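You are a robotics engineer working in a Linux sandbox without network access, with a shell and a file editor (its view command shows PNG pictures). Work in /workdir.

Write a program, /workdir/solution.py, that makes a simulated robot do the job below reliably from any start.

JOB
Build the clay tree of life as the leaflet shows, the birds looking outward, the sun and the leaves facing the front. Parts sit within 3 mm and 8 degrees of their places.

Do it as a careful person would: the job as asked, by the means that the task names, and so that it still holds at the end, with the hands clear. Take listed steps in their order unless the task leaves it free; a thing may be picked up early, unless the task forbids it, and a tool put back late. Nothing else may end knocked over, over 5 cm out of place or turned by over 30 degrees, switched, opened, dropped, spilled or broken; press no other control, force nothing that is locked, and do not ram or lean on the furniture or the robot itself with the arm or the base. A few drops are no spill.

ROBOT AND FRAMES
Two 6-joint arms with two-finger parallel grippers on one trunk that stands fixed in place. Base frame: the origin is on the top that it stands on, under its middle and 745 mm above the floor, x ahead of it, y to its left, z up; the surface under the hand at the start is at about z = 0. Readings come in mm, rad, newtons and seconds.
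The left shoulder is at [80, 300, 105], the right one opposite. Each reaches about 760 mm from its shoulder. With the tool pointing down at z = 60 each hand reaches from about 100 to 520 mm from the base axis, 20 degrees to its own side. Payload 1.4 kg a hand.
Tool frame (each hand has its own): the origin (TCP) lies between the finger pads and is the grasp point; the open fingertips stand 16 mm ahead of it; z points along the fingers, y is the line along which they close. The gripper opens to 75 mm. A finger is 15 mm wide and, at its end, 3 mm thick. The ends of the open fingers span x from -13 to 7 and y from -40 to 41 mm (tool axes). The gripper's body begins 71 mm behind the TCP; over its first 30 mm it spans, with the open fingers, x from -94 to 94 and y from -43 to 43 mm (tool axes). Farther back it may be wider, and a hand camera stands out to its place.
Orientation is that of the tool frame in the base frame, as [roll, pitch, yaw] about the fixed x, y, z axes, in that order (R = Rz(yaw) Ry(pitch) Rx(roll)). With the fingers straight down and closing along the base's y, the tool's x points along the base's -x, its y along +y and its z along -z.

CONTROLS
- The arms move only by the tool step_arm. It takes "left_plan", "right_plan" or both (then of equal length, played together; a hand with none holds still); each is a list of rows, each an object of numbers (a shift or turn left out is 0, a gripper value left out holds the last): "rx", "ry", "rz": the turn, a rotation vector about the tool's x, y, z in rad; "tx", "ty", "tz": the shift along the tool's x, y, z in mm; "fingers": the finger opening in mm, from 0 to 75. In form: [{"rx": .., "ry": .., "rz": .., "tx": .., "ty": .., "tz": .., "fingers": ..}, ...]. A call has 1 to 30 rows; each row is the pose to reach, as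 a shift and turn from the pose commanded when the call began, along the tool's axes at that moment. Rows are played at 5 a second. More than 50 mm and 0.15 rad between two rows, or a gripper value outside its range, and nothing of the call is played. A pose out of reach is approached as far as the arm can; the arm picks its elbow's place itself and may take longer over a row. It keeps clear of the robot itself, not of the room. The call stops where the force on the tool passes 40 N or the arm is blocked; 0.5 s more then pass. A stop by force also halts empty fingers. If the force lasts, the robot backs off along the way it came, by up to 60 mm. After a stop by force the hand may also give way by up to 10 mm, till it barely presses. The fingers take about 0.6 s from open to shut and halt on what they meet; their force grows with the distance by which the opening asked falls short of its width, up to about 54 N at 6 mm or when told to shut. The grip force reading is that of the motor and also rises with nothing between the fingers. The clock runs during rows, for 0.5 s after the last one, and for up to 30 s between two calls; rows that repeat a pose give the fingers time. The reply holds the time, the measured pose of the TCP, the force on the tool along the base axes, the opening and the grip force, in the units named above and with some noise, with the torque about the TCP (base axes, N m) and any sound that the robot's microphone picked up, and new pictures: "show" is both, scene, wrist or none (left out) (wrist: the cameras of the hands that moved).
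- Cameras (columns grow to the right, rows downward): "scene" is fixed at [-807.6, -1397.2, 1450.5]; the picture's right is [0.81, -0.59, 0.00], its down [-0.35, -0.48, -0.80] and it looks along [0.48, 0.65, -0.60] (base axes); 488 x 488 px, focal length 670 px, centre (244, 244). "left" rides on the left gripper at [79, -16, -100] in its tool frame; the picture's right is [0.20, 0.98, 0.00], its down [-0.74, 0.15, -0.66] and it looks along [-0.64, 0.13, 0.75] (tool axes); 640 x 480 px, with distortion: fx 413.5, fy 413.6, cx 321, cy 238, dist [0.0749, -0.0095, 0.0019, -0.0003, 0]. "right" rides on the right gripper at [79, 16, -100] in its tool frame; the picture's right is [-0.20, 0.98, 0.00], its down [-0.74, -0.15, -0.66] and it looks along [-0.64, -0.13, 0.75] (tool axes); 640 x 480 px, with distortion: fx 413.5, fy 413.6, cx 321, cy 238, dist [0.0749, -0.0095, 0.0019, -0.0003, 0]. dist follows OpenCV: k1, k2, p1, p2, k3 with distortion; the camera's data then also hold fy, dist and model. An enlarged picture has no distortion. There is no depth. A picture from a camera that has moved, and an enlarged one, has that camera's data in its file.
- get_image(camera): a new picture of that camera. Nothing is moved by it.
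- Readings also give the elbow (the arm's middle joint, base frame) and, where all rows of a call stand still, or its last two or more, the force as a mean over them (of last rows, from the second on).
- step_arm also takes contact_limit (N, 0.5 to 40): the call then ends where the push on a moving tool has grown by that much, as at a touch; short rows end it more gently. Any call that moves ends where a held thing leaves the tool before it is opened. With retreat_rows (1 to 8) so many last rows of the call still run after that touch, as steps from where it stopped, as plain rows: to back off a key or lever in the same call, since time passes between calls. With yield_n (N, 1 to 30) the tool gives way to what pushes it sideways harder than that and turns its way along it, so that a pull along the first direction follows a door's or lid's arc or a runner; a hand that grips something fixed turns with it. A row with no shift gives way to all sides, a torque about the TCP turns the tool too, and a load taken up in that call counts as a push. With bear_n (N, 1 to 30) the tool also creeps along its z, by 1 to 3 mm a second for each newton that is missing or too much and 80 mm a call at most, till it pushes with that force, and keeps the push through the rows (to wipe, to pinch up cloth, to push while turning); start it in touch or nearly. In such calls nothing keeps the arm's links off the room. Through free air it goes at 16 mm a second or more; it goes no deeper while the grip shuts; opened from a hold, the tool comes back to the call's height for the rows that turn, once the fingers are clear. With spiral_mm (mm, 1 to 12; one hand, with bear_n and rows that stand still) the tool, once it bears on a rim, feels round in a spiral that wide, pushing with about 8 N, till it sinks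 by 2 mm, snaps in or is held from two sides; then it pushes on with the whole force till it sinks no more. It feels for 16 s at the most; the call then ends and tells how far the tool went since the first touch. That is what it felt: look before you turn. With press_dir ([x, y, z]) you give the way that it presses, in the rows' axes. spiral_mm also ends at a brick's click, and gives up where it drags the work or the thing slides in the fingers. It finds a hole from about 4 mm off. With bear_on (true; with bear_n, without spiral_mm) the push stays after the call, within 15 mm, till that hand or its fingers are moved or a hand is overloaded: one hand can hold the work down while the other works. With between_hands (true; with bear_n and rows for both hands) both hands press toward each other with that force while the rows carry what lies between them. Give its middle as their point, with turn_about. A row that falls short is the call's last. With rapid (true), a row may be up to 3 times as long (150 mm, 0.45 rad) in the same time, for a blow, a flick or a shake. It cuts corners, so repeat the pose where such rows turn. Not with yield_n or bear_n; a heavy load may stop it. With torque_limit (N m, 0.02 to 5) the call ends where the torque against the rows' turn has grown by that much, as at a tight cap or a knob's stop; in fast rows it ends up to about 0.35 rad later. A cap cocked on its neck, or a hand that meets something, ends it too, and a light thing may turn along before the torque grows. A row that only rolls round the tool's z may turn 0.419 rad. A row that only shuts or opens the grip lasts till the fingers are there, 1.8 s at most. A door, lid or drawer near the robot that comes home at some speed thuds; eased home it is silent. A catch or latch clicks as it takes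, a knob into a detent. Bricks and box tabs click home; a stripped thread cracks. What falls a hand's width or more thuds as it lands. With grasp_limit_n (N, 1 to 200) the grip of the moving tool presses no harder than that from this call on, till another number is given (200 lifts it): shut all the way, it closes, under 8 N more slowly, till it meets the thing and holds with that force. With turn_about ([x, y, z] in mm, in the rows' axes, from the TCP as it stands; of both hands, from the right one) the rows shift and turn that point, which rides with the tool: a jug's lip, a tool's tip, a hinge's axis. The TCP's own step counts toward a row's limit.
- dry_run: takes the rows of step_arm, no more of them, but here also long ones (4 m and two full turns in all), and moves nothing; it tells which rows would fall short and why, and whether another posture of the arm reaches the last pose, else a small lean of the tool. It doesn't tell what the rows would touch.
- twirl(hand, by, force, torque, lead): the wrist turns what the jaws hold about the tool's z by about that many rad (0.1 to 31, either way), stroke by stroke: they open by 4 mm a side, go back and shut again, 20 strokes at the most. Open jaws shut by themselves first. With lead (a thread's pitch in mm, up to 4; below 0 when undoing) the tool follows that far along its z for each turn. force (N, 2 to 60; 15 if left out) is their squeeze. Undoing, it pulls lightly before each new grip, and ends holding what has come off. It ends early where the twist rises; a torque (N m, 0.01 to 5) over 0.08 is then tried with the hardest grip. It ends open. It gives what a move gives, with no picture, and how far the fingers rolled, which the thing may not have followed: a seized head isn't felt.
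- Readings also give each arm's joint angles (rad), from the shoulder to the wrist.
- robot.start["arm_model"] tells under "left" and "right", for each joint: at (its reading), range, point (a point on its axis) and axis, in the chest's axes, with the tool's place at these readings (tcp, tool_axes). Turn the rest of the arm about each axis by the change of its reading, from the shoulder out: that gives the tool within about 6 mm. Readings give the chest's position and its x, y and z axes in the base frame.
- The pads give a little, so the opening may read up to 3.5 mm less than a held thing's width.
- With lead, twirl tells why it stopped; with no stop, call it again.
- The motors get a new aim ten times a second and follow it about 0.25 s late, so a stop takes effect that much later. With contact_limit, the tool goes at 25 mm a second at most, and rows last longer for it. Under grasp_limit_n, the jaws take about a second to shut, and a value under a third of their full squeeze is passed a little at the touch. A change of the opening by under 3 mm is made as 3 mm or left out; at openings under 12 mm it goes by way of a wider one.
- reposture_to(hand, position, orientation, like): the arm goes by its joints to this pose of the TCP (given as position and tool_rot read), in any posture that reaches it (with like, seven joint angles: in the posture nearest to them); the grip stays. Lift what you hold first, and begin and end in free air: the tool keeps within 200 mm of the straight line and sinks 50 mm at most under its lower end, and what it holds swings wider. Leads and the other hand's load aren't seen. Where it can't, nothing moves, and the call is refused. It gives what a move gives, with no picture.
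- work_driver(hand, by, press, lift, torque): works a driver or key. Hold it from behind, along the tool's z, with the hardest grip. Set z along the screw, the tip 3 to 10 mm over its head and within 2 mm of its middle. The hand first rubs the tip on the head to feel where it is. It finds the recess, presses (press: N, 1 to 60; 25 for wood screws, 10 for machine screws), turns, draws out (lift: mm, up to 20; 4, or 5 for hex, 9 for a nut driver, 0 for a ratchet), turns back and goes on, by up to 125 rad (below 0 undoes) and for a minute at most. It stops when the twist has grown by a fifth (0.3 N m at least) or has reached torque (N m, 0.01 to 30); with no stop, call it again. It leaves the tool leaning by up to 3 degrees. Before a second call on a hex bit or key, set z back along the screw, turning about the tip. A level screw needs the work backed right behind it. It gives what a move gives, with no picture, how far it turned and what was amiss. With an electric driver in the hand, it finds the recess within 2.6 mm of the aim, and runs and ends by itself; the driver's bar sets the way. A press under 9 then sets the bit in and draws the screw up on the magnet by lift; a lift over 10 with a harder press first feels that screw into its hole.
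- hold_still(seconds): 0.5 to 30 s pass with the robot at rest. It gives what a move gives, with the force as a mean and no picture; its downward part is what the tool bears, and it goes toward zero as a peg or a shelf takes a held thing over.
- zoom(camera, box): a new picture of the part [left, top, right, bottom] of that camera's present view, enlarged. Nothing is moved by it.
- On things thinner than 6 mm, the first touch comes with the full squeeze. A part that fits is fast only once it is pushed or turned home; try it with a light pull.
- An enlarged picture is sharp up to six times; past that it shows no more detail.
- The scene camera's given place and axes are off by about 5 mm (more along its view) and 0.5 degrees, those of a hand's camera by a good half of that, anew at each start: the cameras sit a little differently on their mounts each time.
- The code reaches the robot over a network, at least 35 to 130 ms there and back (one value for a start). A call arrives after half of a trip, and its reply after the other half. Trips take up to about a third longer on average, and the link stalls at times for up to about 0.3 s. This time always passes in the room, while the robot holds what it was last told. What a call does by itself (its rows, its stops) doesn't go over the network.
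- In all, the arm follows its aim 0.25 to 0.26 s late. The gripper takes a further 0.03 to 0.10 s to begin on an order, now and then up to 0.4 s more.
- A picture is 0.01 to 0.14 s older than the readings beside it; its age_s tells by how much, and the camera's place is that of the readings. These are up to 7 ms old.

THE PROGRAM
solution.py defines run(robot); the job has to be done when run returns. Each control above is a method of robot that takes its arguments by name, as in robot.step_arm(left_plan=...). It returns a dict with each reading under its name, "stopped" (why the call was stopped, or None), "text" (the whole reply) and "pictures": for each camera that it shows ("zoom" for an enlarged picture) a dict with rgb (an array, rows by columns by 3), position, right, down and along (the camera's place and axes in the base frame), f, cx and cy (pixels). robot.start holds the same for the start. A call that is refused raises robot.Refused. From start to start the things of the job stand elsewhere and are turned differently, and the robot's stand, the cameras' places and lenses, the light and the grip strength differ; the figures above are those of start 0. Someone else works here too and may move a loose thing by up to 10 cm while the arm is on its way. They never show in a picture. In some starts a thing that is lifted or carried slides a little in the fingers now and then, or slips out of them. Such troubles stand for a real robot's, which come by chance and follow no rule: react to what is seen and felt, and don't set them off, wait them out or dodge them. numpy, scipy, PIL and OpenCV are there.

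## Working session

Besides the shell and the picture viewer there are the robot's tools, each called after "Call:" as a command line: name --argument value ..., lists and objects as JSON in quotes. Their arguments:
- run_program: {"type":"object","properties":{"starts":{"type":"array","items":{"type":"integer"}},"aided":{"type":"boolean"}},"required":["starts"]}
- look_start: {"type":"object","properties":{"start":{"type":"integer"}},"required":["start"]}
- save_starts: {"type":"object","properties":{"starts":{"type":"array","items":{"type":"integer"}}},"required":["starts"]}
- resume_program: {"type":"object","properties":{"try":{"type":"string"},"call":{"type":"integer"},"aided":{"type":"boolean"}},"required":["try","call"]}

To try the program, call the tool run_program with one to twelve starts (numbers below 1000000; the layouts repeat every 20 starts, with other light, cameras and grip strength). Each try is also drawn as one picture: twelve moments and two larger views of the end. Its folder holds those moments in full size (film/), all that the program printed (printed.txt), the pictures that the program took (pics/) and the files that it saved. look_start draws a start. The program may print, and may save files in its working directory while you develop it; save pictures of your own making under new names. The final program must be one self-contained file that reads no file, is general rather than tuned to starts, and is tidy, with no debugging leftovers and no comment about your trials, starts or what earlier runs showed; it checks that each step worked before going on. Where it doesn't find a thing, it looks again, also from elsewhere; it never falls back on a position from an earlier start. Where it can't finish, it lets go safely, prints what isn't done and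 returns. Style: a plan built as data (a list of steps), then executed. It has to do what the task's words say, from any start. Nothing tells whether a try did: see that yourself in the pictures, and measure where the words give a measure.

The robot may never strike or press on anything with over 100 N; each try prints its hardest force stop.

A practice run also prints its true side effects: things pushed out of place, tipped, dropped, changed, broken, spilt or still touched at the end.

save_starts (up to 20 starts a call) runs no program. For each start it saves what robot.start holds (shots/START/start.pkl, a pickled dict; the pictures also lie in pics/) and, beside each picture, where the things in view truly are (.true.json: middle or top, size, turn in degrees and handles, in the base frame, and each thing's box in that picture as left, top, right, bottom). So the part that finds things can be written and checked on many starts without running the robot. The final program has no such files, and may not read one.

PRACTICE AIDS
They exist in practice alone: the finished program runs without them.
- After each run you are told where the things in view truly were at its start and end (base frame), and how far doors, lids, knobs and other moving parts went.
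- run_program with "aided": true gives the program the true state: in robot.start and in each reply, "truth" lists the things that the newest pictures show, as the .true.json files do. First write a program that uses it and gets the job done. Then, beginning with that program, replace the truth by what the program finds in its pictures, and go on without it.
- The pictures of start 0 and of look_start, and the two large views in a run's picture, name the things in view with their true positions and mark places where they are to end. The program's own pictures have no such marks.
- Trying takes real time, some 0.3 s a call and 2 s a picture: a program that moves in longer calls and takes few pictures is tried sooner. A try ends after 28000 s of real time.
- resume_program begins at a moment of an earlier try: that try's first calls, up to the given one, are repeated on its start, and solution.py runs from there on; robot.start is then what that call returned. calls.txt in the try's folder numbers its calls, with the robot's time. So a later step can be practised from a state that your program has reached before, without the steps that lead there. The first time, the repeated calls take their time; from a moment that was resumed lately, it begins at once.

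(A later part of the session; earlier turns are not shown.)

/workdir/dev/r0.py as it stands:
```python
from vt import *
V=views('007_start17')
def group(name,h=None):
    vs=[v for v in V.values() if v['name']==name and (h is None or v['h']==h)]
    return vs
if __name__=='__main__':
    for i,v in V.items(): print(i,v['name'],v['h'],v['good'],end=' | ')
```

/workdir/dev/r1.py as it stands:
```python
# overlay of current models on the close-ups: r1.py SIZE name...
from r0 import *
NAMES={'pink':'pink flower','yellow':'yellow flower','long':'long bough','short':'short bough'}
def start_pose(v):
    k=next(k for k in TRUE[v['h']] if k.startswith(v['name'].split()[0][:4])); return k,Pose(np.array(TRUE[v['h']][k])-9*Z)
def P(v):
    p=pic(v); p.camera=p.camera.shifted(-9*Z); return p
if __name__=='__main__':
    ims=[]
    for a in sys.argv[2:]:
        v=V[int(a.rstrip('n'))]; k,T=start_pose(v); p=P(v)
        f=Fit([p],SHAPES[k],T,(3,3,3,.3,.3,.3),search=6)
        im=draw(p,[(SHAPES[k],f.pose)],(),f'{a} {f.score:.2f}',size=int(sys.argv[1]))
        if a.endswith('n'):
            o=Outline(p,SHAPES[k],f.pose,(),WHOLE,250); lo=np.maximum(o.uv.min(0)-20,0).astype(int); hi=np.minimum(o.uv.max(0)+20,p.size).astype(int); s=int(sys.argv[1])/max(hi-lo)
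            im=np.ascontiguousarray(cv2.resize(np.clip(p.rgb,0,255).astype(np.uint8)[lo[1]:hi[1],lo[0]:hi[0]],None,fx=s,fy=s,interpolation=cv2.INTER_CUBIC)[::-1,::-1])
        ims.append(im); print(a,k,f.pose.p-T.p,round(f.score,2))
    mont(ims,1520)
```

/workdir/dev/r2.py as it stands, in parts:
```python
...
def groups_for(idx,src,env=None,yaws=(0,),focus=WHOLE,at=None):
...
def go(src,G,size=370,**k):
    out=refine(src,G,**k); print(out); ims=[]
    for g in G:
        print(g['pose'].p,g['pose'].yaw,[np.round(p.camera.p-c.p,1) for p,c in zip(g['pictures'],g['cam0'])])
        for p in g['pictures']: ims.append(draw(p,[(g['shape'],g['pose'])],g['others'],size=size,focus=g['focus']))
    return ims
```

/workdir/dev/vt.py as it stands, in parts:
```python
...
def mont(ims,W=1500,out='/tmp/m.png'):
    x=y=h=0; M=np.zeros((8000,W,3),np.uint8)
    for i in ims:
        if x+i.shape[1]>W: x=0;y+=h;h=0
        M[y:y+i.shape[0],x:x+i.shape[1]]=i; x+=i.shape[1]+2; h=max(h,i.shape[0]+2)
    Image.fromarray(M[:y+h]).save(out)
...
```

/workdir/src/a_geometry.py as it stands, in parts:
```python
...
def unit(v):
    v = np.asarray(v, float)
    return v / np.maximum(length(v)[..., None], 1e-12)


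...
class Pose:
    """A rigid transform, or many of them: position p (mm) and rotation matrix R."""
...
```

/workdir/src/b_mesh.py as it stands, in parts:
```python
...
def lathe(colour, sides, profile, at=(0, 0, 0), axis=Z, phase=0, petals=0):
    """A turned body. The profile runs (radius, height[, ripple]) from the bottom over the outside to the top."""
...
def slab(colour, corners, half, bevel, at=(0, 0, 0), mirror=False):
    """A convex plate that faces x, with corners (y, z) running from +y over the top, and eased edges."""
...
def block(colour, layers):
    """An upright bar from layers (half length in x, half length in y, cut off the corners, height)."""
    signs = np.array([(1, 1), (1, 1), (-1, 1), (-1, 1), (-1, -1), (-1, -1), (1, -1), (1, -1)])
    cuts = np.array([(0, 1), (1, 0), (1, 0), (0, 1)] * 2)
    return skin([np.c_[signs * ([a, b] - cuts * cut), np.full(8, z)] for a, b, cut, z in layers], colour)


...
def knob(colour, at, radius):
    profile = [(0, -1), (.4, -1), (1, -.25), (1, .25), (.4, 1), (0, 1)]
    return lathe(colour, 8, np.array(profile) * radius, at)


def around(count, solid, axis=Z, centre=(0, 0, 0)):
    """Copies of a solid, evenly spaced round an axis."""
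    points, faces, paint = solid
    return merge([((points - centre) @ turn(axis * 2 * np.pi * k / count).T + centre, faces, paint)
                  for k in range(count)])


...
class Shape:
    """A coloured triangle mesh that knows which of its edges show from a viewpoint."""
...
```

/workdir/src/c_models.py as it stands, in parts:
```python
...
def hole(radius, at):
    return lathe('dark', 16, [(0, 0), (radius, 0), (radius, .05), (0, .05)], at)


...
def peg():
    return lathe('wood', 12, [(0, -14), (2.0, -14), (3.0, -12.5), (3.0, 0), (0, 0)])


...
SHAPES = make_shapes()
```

View /tmp/m.png

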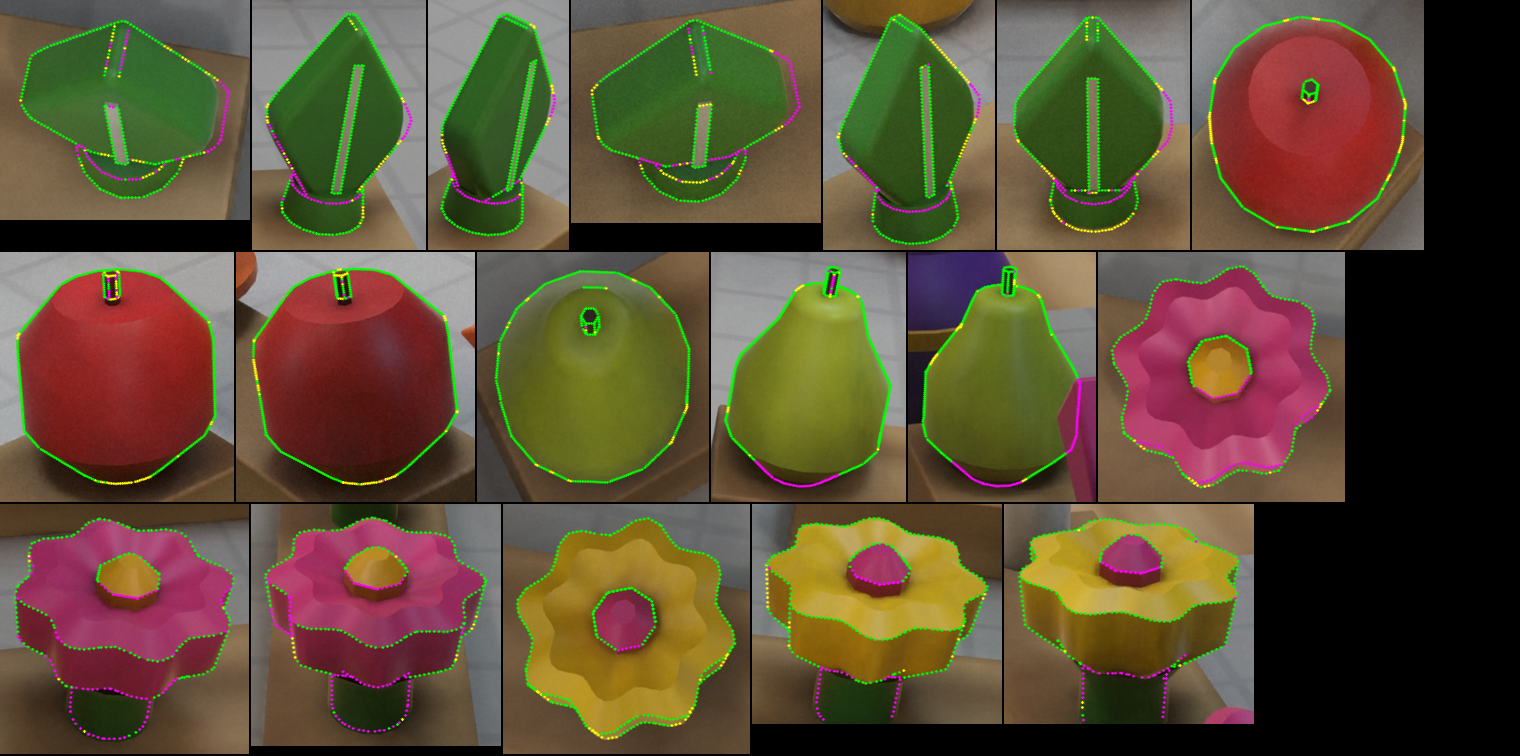

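```bash
cd /workdir/dev; cat > /tmp/a.py <<'EOF'
import sys; sys.path.insert(0,'/workdir/dev')
from r2 import *
ims=[]
src="""Shape(peg(), lathe('green', 16, [(0, 0), (6.95, 0), (6.07, 5.23), (0, 5.23)]),
  slab('green', [(4.4, 5), (10.8, 15.6), (11.3, 18.4), (10.3, 20.9), (0.7, 34.8), (-0.8, 34.8), (-9.3, 22.9), (-10.0, 19.4), (-9.4, 15.7), (-4.3, 5)], 4.0, 0.9),
  slab('white', [(0.77, 6.08), (0.77, 29.40), (-0.76, 29.40), (-0.76, 6.08)], 1/10, 1/100, (-4.41, 0, 0)))"""
ims+=go(src,[groups_for((47,50,53),src),groups_for((145,148,151),src)],250,reaches=(12,9,6,4,3,3,2,2))
mont(ims,1520,'/tmp/m2.png')
EOF
python3 /tmp/a.py;  python3 r1.py 370 11n 14n 17n 38n 41n 74n 77n 80n 56n 59n 62n 136n 139n 142n >/dev/null
```

```text
rms 0.67 | 6.95>6.94 6.07>5.97 5.23>6.07 4.4>4.25 10.8>11.22 15.6>15.87? 11.3>11.77 18.4>18.31 10.3>10.58? 20.9>20.54? 0.7>0.71 34.8>34.78 0.8>0.80 9.3>8.83 22.9>22.98 10.0>10.54 19.4>18.22 9.4>9.80 15.7>13.12 4.3>4.43 4.0>3.69 0.9>0.81 0.77>0.80 6.08>6.14 29.40>29.33 0.76>0.68 4.41>4.40
Shape(peg(), lathe('green', 16, [(0, 0), (6.94, 0), (5.97, 6.07), (0, 6.07)]),
  slab('green', [(4.25, 5), (11.22, 15.87), (11.77, 18.31), (10.58, 20.54), (0.71, 34.78), (-0.80, 34.78), (-8.83, 22.98), (-10.54, 18.22), (-9.80, 13.12), (-4.43, 5)], 3.69, 0.81),
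  slab('white', [(0.80, 6.14), (0.80, 29.33), (-0.68, 29.33), (-0.68, 6.14)], 1/10, 1/100, (-4.40, 0, 0)))
[330.86 288.91  16.  ] 0.41742038377300683 [array([ 0.7, -0.2,  0.4]), array([0.2, 0.2, 0.5]), array([0.6, 0.3, 0.2])]
[ 244.43 -282.26   16.  ] 0.6241776382258563 [array([-0.5,  0.8, -0.4]), array([ 0. ,  0.4, -0.6]), array([-0.2,  0.8, -0.3])]
```

View /tmp/m2.png

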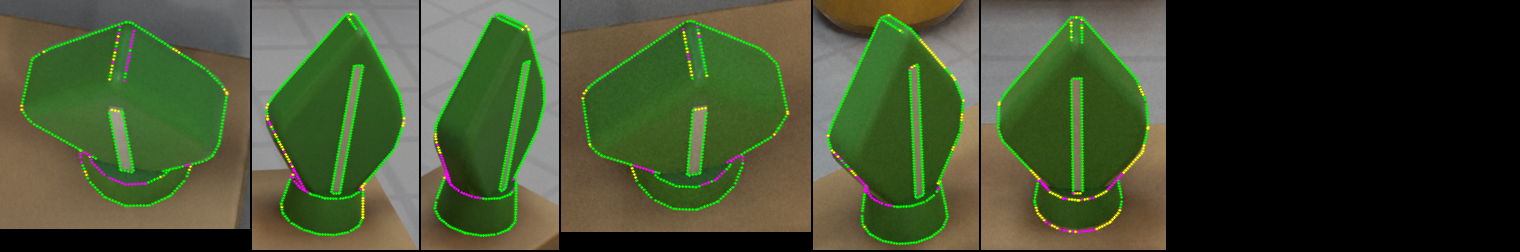

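View /tmp/m.png

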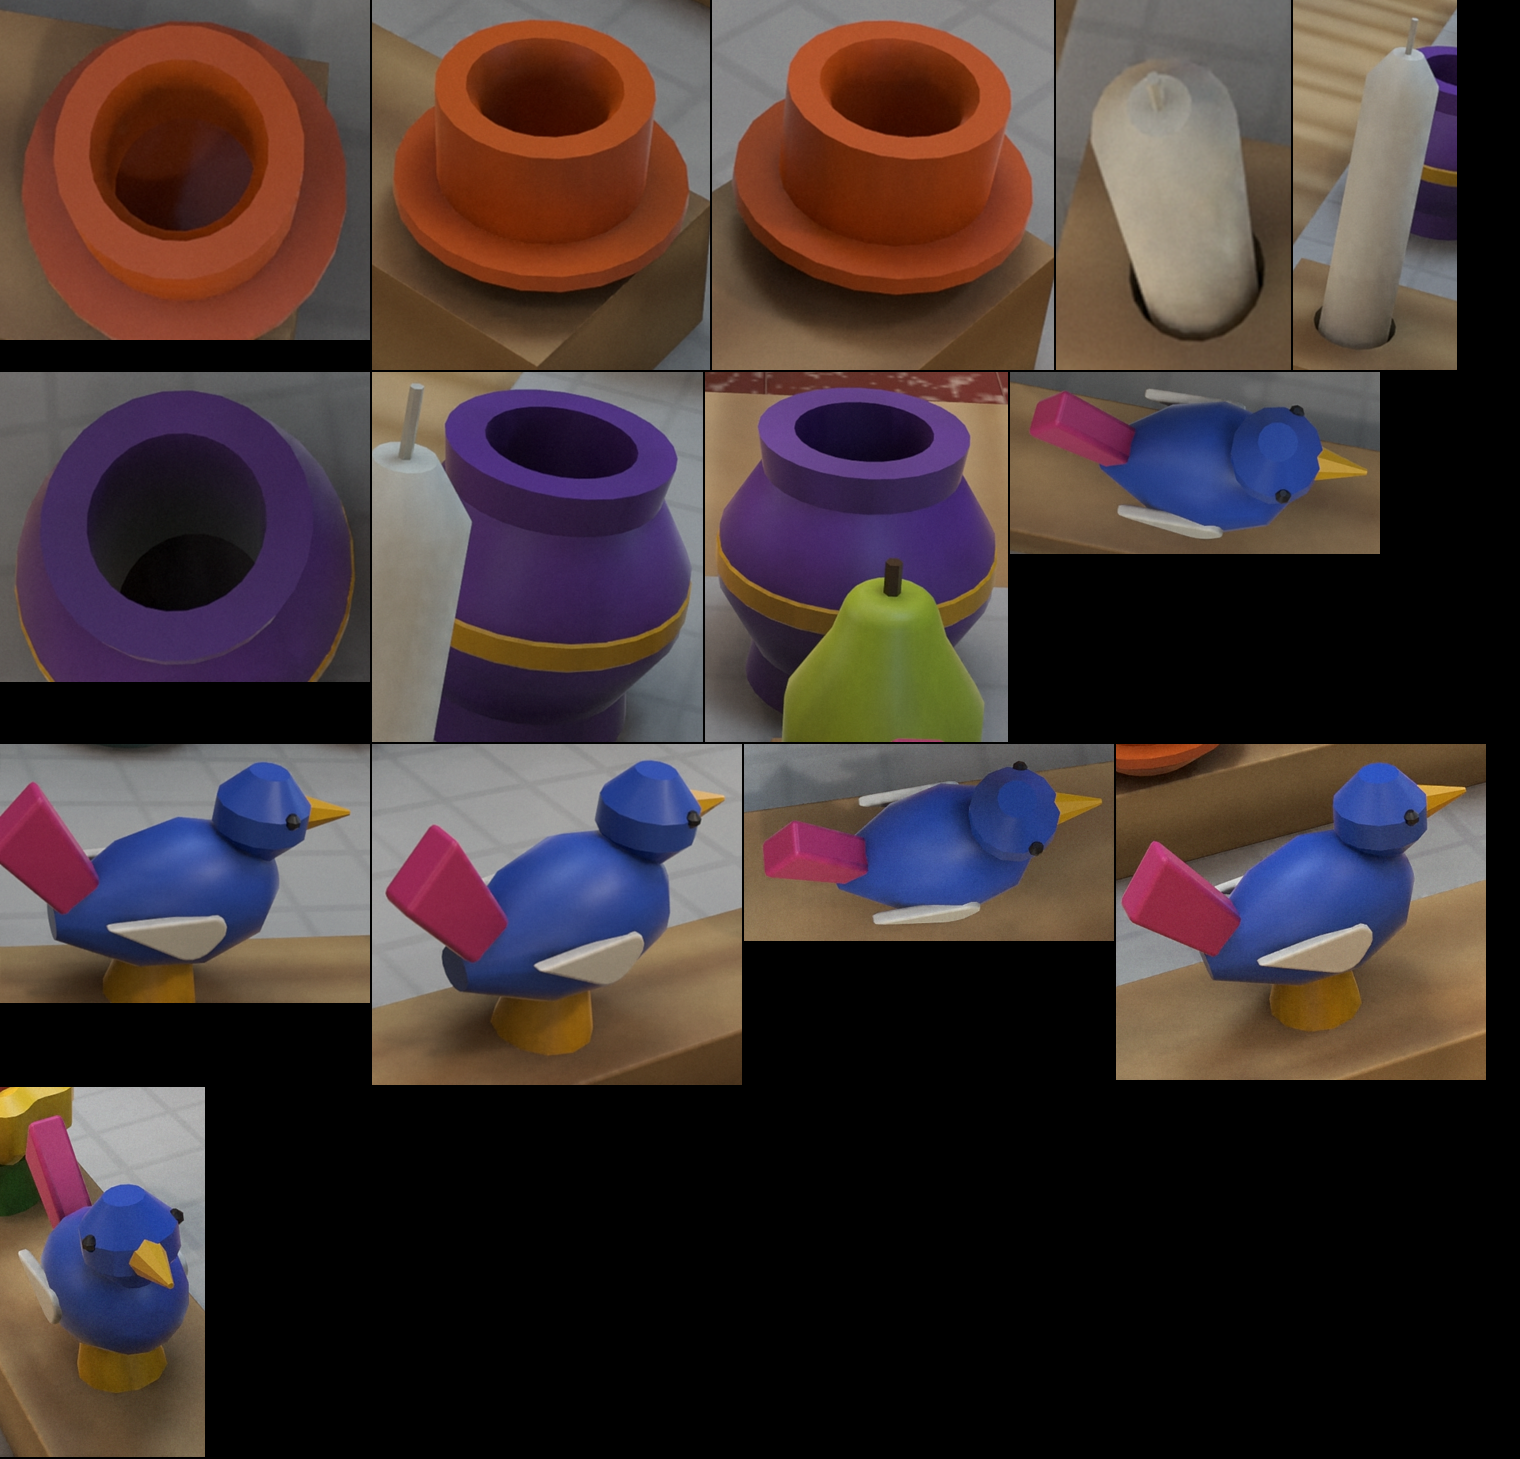

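```bash
cd /workdir/dev; cat > /tmp/a.py <<'EOF'
import sys; sys.path.insert(0,'/workdir/dev')
from r2 import *
ims=[]; R=(12,9,6,4,3,3,2,2)
src="""Shape(peg(), lathe('orange', 24, [(0, 0), (6.5, 0), (9.1, 3.0), (17.1, 7.0), (17.0, 9.0), (12.2, 9.2), (12.3, 22), (8.9, 22), (7.5, 19.0), (7.5, 9), (0, 9)]))"""
ims+=go(src,[groups_for((11,14,17),src)],250,reaches=R)
src="""Shape(lathe('white', 16, [(0, 0), (6, 0), (7.0, 1), (7.0, 70.0), (3.0, 76.0), (0, 76.0)]), lathe('white', 6, [(0, 76.0), (0.7, 76.0), (0.7, 83.0), (0, 83.0)]))"""
g=groups_for((38,41,44),src); g['others']=[(SHAPES['candle rack'],Pose((245,462,0)))]
ims+=go(src,[g],250,reaches=R)
src="""Shape(lathe(['purple'] * 3 + ['gold'] + ['purple'] * 5, 24, [(10.3, 0), (15.5, 0), (14.0, 6.0), (20.0, 18.5), (20.0, 21.5), (14.0, 34.0), (15.5, 40), (10.3, 40), (10.3, 20), (10.3, 0)]))"""
g=groups_for((74,77,80),src); g['others']=[(SHAPES['candle'],Pose((245,462,0))),(SHAPES['pear'],Pose((330,404,16)))]
ims+=go(src,[g],250,reaches=R)
src="""Shape(
            peg(), lathe('yellow', 16, [(0, 0), (7.2, 0), (5.5, 9.0), (0, 9.0)]),
            lathe('blue', 16, [(0, -17.0), (4.0, -17.0), (8.5, -12.0), (10.7, -4.1), (10.0, 5.0), (6.5, 12.1),
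                               (3.1, 16.0), (0, 16.0)], (0, 0, 18.0), Y),
            lathe('blue', 12, [(0, -7.4), (3.2, -7.4), (7.5, -2.2), (7.5, 2.2), (3.2, 7.4), (0, 7.4)],
                  (0, -12.5, 30.5)),
            lathe('yellow', 6, [(0, 0), (2.5, 0), (0.3, 8.0), (0, 8.0)], (0, -19, 30.4), -Y),
            slab('pink', [(15.0, 16.1), (27.5, 28.0), (22.0, 35.0), (11.0, 21.0)], 3.0, 0.4),
            *[slab('white', [(11.1, 17.1), (-4.2, 19.5), (-6.6, 17.2), (-2.6, 12.2)], 0.8, 1/5, (x, 0, 0))
              for x in (10.2, -10.2)],
            *[knob('dark', (x, -15.1, 32.0), 1.3) for x in (6.8, -6.8)])"""
ims+=go(src,[groups_for((56,59,62),src),groups_for((136,139,142),src)],250,reaches=(16,12)+R)
mont(ims,1520)
EOF
python3 /tmp/a.py
```

```text
rms 0.47 | 6.5>6.50? 9.1>9.10? 3.0>3.00? 17.1>17.07 7.0>8.02 17.0>17.03 9.0>10.01 12.2>12.05 9.2>10.03 12.3>12.51 8.9>8.96 7.5>7.39 19.0>19.18?
Shape(peg(), lathe('orange', 24, [(0, 0), (6.50, 0), (9.10, 3.00), (17.07, 8.02), (17.03, 10.01), (12.05, 10.03), (12.51, 22), (8.96, 22), (7.39, 19.18), (7.39, 9), (0, 9)]))
[245.33 289.15  16.01] 0.1259933200298427 [array([0.5, 1.2, 0.5]), array([0. , 0.9, 1.4]), array([0.8, 0.4, 0.1])]
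rms 0.38 | 7.0>7.04 70.0>71.23? 3.0>3.06 76.0>77.20? 0.7>0.67 83.0>84.25?
Shape(lathe('white', 16, [(0, 0), (6, 0), (7.04, 1), (7.04, 71.23), (3.06, 77.20), (0, 77.20)]), lathe('white', 6, [(0, 77.20), (0.67, 77.20), (0.67, 84.25), (0, 84.25)]))
[245.26 461.99   0.  ] -1.29874569567946 [array([ 0.1, -0.1,  0.1]), array([0.2, 0. , 0.9]), array([0.3, 0.1, 0.5])]
rms 0.69 | 10.3>10.57 15.5>16.07 14.0>14.75 6.0>6.65? 20.0>21.10 18.5>17.94 21.5>22.05 34.0>35.09
Shape(lathe(['purple'] * 3 + ['gold'] + ['purple'] * 5, 24, [(10.57, 0), (16.07, 0), (14.75, 6.65), (21.10, 17.94), (21.10, 22.05), (14.75, 35.09), (16.07, 40), (10.57, 40), (10.57, 20), (10.57, 0)]))
[330.4  462.28   0.  ] -0.5169264329096038 [array([0.2, 0.2, 0.1]), array([ 0. , -0.2,  0.1]), array([ 0.6, -0. , -0.1])]
rms 0.85 | 7.2>6.92 5.5>5.36? 9.0>8.98? 17.0>16.20 4.0>3.74? 8.5>7.49 12.0>12.19 10.7>10.96 4.1>2.42 10.0>9.20 5.0>3.88? 6.5>6.32 12.1>11.71? 3.1>3.78 16.0>16.32 18.0>16.11 7.4>6.64 3.2>2.94 7.5>7.15 2.2>1.92 12.5>12.17 30.5>29.21 2.5>2.64 0.3>0.42 8.0>7.39 30.4>29.15 15.0>16.19? 16.1>14.74? 27.5>27.84 28.0>24.79 22.0>21.94 35.0>32.95 11.0>11.78? 21.0>20.37? 3.0>2.87 0.4>0.27 11.1>11.84 17.1>17.24 4.2>4.31 19.5>18.78 6.6>6.07 17.2>16.50 2.6>1.89 12.2>11.21 0.8>0.93 10.2>9.94 15.1>14.20 32.0>31.28 1.3>1.14 6.8>6.54
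Shape(
            peg(), lathe('yellow', 16, [(0, 0), (6.92, 0), (5.36, 8.98), (0, 8.98)]),
            lathe('blue', 16, [(0, -16.20), (3.74, -16.20), (7.49, -12.19), (10.96, -2.42), (9.20, 3.88), (6.32, 11.71),
                               (3.78, 16.32), (0, 16.32)], (0, 0, 16.11), Y),
            lathe('blue', 12, [(0, -6.64), (2.94, -6.64), (7.15, -1.92), (7.15, 1.92), (2.94, 6.64), (0, 6.64)],
                  (0, -12.17, 29.21)),
            lathe('yellow', 6, [(0, 0), (2.64, 0), (0.42, 7.39), (0, 7.39)], (0, -19, 29.15), -Y),
            slab('pink', [(16.19, 14.74), (27.84, 24.79), (21.94, 32.95), (11.78, 20.37)], 2.87, 0.27),
            *[slab('white', [(11.84, 17.24), (-4.31, 18.78), (-6.07, 16.50), (-1.89, 11.21)], 0.93, 1/5, (x, 0, 0))
              for x in (9.94, -9.94)],
            *[knob('dark', (x, -14.20, 31.28), 1.14) for x in (6.54, -6.54)])
[330.94 345.7   16.  ] 0.18764953300132547 [array([ 0.8, -0.5,  0.4]), array([-0.6, -0.9, -1. ]), array([-0.3, -0. , -0.8])]
[ 245.77 -224.19   16.  ] 0.17361169987821795 [array([0.7, 1.6, 0.2]), array([ 0.4,  1.9, -1. ]), array([0.1, 0.2, 0.8])]
```

View /tmp/m.png

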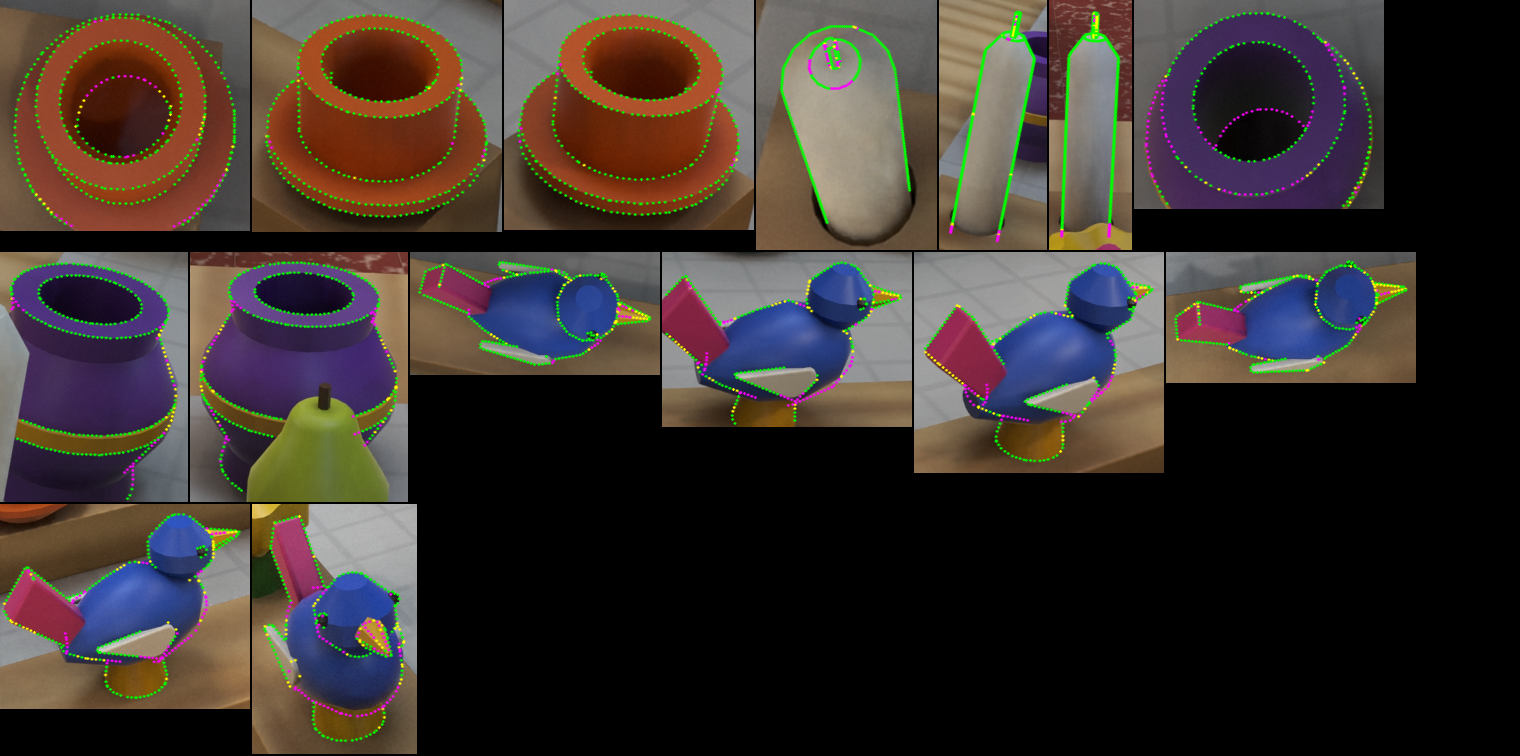

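```bash
cd /workdir/dev; cat > /tmp/a.py <<'EOF'
import sys; sys.path.insert(0,'/workdir/dev')
from r2 import *
ims=[]; R=(12,9,6,4,3,3,2,2)
src="""Shape(
            peg(), lathe('yellow', 16, [(0, 0), (6.92, 0), (5.36, 8), (0, 8)]),
            lathe('blue', 16, [(0, -15.3), (4.1, -15.3), (8.0, -11), (10.0, -5), (10.1, 0), (9.0, 5), (6.6, 11),
                               (3.78, 16.32), (0, 16.32)], (0, 0, 16.11), unit([0, 10, -1.01])),
            lathe('blue', 12, [(0, -6.64), (2.94, -6.64), (7.15, -1.92), (7.15, 1.92), (2.94, 6.64), (0, 6.64)],
                  (0, -12.17, 29.21)),
            lathe('yellow', 6, [(0, 0), (2.64, 0), (0.42, 7.39), (0, 7.39)], (0, -19, 29.15), -Y),
            slab('pink', [(16.19, 14.74), (27.84, 24.79), (21.94, 32.95), (11.78, 20.37)], 2.87, 0.27),
            *[slab('white', [(11.84, 17.24), (-4.31, 18.78), (-6.07, 16.50), (-3.89, 12.21), (-1.3, 11.5)], 0.93, 1/5, (x, 0, 0))
              for x in (9.94, -9.94)],
            *[knob('dark', (x, -14.20, 31.28), 1.14) for x in (6.54, -6.54)])"""
ims+=go(src,[groups_for((56,59,62),src),groups_for((136,139,142),src)],370,reaches=(16,12)+R)
mont(ims,1520,'/tmp/m2.png')
EOF
python3 /tmp/a.py; sed -i "s/def start_pose(v):/def start_pose(v):\n    v=dict(v,name={'hubL':'long','endL':'long','midL':'long','hubS':'short','base':'trunk','post':'trunk'}.get(v['name'],v['name']))/" r1.py; python3 r1.py 500 118n 121n 124n 102n 106n 110n >/dev/null
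```

```text
rms 0.82 | 6.92>6.98 5.36>5.35 15.3>15.00 4.1>4.60 8.0>8.31 10.0>10.00 10.1>10.01 9.0>9.19 6.6>6.45 3.78>3.37 16.32>16.48 16.11>16.15 1.01>2.05 6.64>6.64 2.94>2.93 7.15>7.13 1.92>1.94 12.17>12.14 29.21>29.15 2.64>2.62 0.42>0.42 7.39>7.33 29.15>29.08 16.19>16.05 14.74>14.59 27.84>27.93 24.79>24.24 21.94>22.00 32.95>32.88 11.78>11.73 20.37>20.19 2.87>2.77 0.27>0.10 11.84>11.85 17.24>17.16 4.31>4.35 18.78>18.71 6.07>5.82 16.50>16.55 3.89>3.70 12.21>13.14 1.3>0.64 11.5>11.67 0.93>0.92 9.94>9.94 14.20>14.17 31.28>31.21 1.14>1.15 6.54>6.54
Shape(
            peg(), lathe('yellow', 16, [(0, 0), (6.98, 0), (5.35, 8), (0, 8)]),
            lathe('blue', 16, [(0, -15.00), (4.60, -15.00), (8.31, -11), (10.00, -5), (10.01, 0), (9.19, 5), (6.45, 11),
                               (3.37, 16.48), (0, 16.48)], (0, 0, 16.15), unit([0, 10, -2.05])),
            lathe('blue', 12, [(0, -6.64), (2.93, -6.64), (7.13, -1.94), (7.13, 1.94), (2.93, 6.64), (0, 6.64)],
                  (0, -12.14, 29.15)),
            lathe('yellow', 6, [(0, 0), (2.62, 0), (0.42, 7.33), (0, 7.33)], (0, -19, 29.08), -Y),
            slab('pink', [(16.05, 14.59), (27.93, 24.24), (22.00, 32.88), (11.73, 20.19)], 2.77, 0.10),
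            *[slab('white', [(11.85, 17.16), (-4.35, 18.71), (-5.82, 16.55), (-3.70, 13.14), (-0.64, 11.67)], 0.92, 1/5, (x, 0, 0))
              for x in (9.94, -9.94)],
            *[knob('dark', (x, -14.17, 31.21), 1.15) for x in (6.54, -6.54)])
[330.26 346.    16.  ] 0.1366123046146426 [array([ 0.3, -1. ,  0. ]), array([-0.2, -0.7,  0.4]), array([-0.3, -0.5,  0.5])]
[ 245.45 -223.92   16.  ] 0.13199243431006455 [array([0.4, 1.1, 0.1]), array([ 0.4,  1.1, -0. ]), array([0.2, 0.2, 0.7])]
```

View /tmp/m2.png

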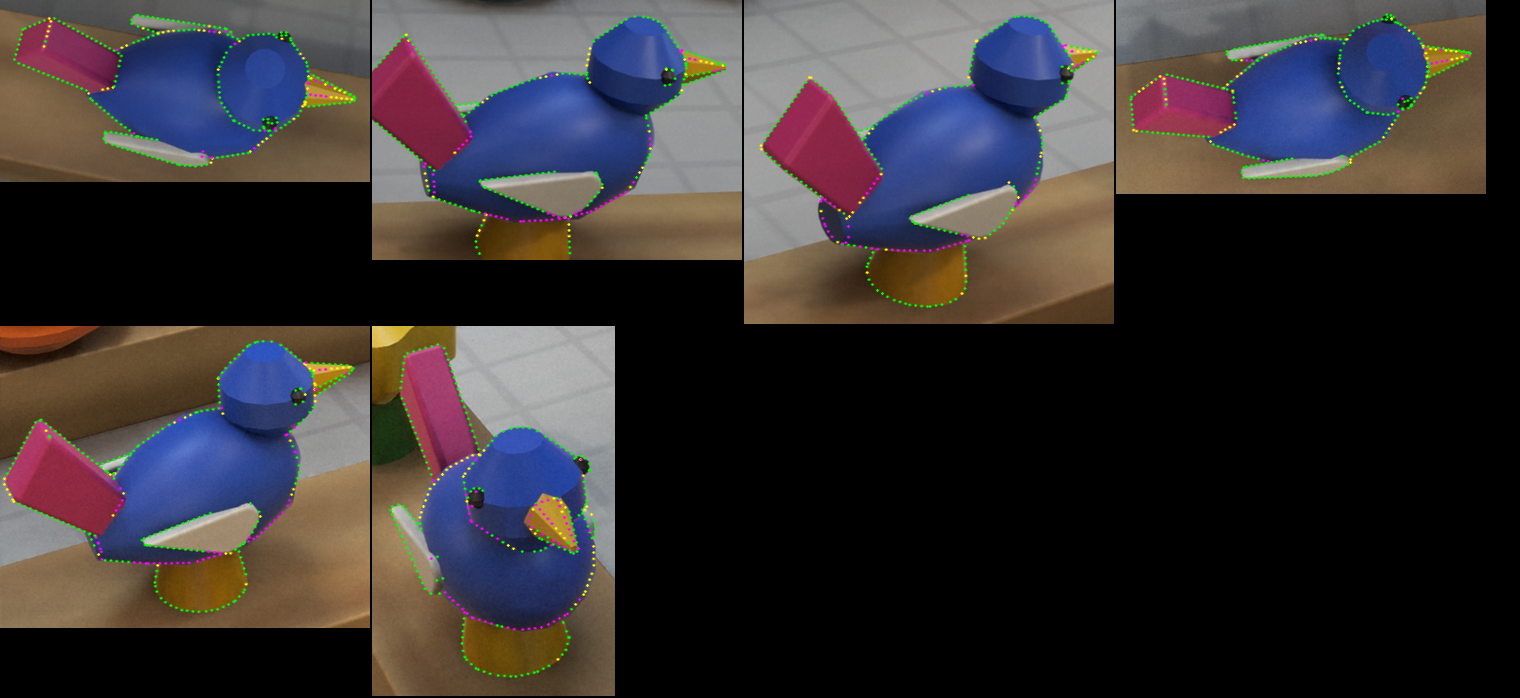

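View /tmp/m.png

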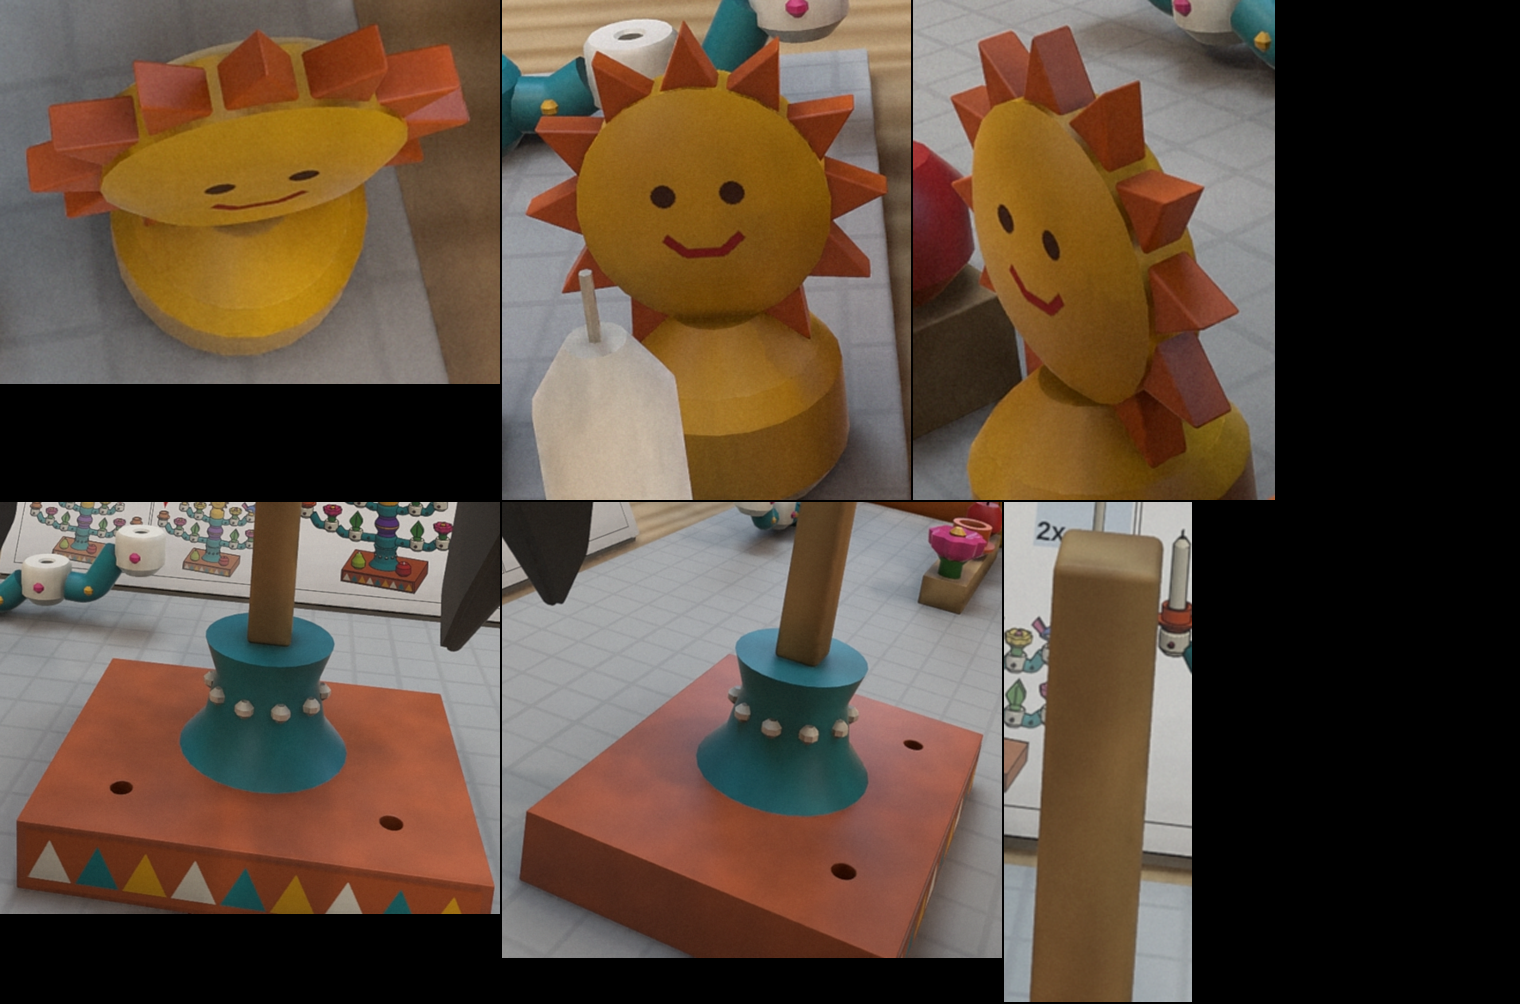

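```bash
cd /workdir/dev; cat > /tmp/a.py <<'EOF'
import sys; sys.path.insert(0,'/workdir/dev')
from r2 import *
ims=[]; R=(12,9,6,4,3,3,2,2)
src="""Shape(
            lathe('gold', 20, [(0, 0), (15.5, 0), (18.4, 4.0), (18.5, 16.0), (15.0, 21.0), (7.0, 28.0), (0, 28.0)]),
            lathe('gold', 24, [(0, -6.0), (20.0, -6.0), (20.0, 6.0), (0, 6.0)], (0, 0, 47.0), X),
            around(12, block('orange', [(4.1, 4.3, 0, 66), (2.0, 0.2, 0, 76.0), (0, 0, 0, 76.0)]), X, (0, 0, 47.0)),
            *[lathe('dark', 12, [(0, -6.0 - 1/10), (2.1, -6.0 - 1/10), (2.1, -6), (0, -6)], (0, y, 50.5), X) for y in (5.5, -5.5)])"""
g=groups_for((118,121,124),src); g['others']=[(SHAPES['candle'],Pose((245,-342,0)))]
ims+=go(src,[g],370,reaches=(16,12)+R)
src="""Shape(
            block('clay', [(0, 0, 0, 0), (52.5, 65.0, 0, 0), (52.5, 65.0, 0, 22), (0, 0, 0, 22)]),
            hole(3.5, (-32.0, 40.0, 22)), hole(3.5, (-32.0, -40.0, 22)),
            *[slab(colour, [(5.5, 4.0), (0, 17.0), (-5.5, 4.0)], 1/10, 1/100, (-52.5, 14.0 * (4 - k), 0)) for k, colour in enumerate(['white', 'teal', 'yellow'] * 3)],
            lathe('teal', 24, [(0, 22), (27.5, 22), (18.0, 37.0), (16.0, 46.0), (20.0, 60), (0, 60)]),
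            around(10, knob('white', (0, 17.5, 43.5), 3.0)),
            block('wood', [(7.0, 7.0, 0.7, 60), (7.0, 7.0, 0.7, 161.0), (6.2, 6.2, 0.5, 162), (0, 0, 0, 162)]))"""
g=groups_for((102,106,110,114),src); g['shift']=1.0
ims+=go(src,[g],500,reaches=R)
mont(ims,1520)
EOF
python3 /tmp/a.py
```

```text
rms 0.7 | 15.5>15.34? 18.4>19.16 4.0>3.71? 18.5>19.02 16.0>16.94? 15.0>15.54? 21.0>21.54? 7.0>7.16? 28.0>28.20? 6.0>3.99 20.0>20.14 47.0>47.01? 4.1>2.95 4.3>4.48 2.0>2.83 0.2>-0.00 76.0>75.85? 2.1>1.57 50.5>49.83? 5.5>5.44
Shape(
            lathe('gold', 20, [(0, 0), (15.34, 0), (19.16, 3.71), (19.02, 16.94), (15.54, 21.54), (7.16, 28.20), (0, 28.20)]),
            lathe('gold', 24, [(0, -3.99), (20.14, -3.99), (20.14, 3.99), (0, 3.99)], (0, 0, 47.01), X),
            around(12, block('orange', [(2.95, 4.48, 0, 66), (2.83, -0.00, 0, 75.85), (0, 0, 0, 75.85)]), X, (0, 0, 47.01)),
            *[lathe('dark', 12, [(0, -3.99 - 1/10), (1.57, -3.99 - 1/10), (1.57, -6), (0, -6)], (0, y, 49.83), X) for y in (5.44, -5.44)])
[ 329.82 -340.74    0.  ] -0.003113607815917056 [array([-1.1,  1.2, -0.8]), array([-0.2,  1.3,  0.2]), array([-0.5,  0.5,  0.9])]
rms 0.51 | 52.5>52.37 65.0>65.01 3.5>3.40 32.0>31.60 40.0>40.12 5.5>6.30 4.0>4.25 17.0>17.18 14.0>13.85 27.5>25.71 18.0>17.99? 37.0>37.01? 16.0>15.81? 46.0>46.05? 20.0>20.43 17.5>17.98 43.5>44.46 3.0>2.83 7.0>6.93 0.7>0.97 161.0>160.67 6.2>4.32 0.5>-0.26
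Shape(
            block('clay', [(0, 0, 0, 0), (52.37, 65.01, 0, 0), (52.37, 65.01, 0, 22), (0, 0, 0, 22)]),
            hole(3.40, (-31.60, 40.12, 22)), hole(3.40, (-31.60, -40.12, 22)),
            *[slab(colour, [(6.30, 4.25), (0, 17.18), (-6.30, 4.25)], 1/10, 1/100, (-52.37, 13.85 * (4 - k), 0)) for k, colour in enumerate(['white', 'teal', 'yellow'] * 3)],
            lathe('teal', 24, [(0, 22), (25.71, 22), (17.99, 37.01), (15.81, 46.05), (20.43, 60), (0, 60)]),
            around(10, knob('white', (0, 17.98, 44.46), 2.83)),
            block('wood', [(6.93, 6.93, 0.97, 60), (6.93, 6.93, 0.97, 160.67), (4.32, 4.32, -0.26, 162), (0, 0, 0, 162)]))
[330.31  95.18  -0.01] -0.03826111854691764 [array([0. , 0.2, 0.3]), array([ 0.4,  0.1, -0. ]), array([0.2, 0.1, 0.8]), array([ 0.5, -0.3,  1.6])]
```

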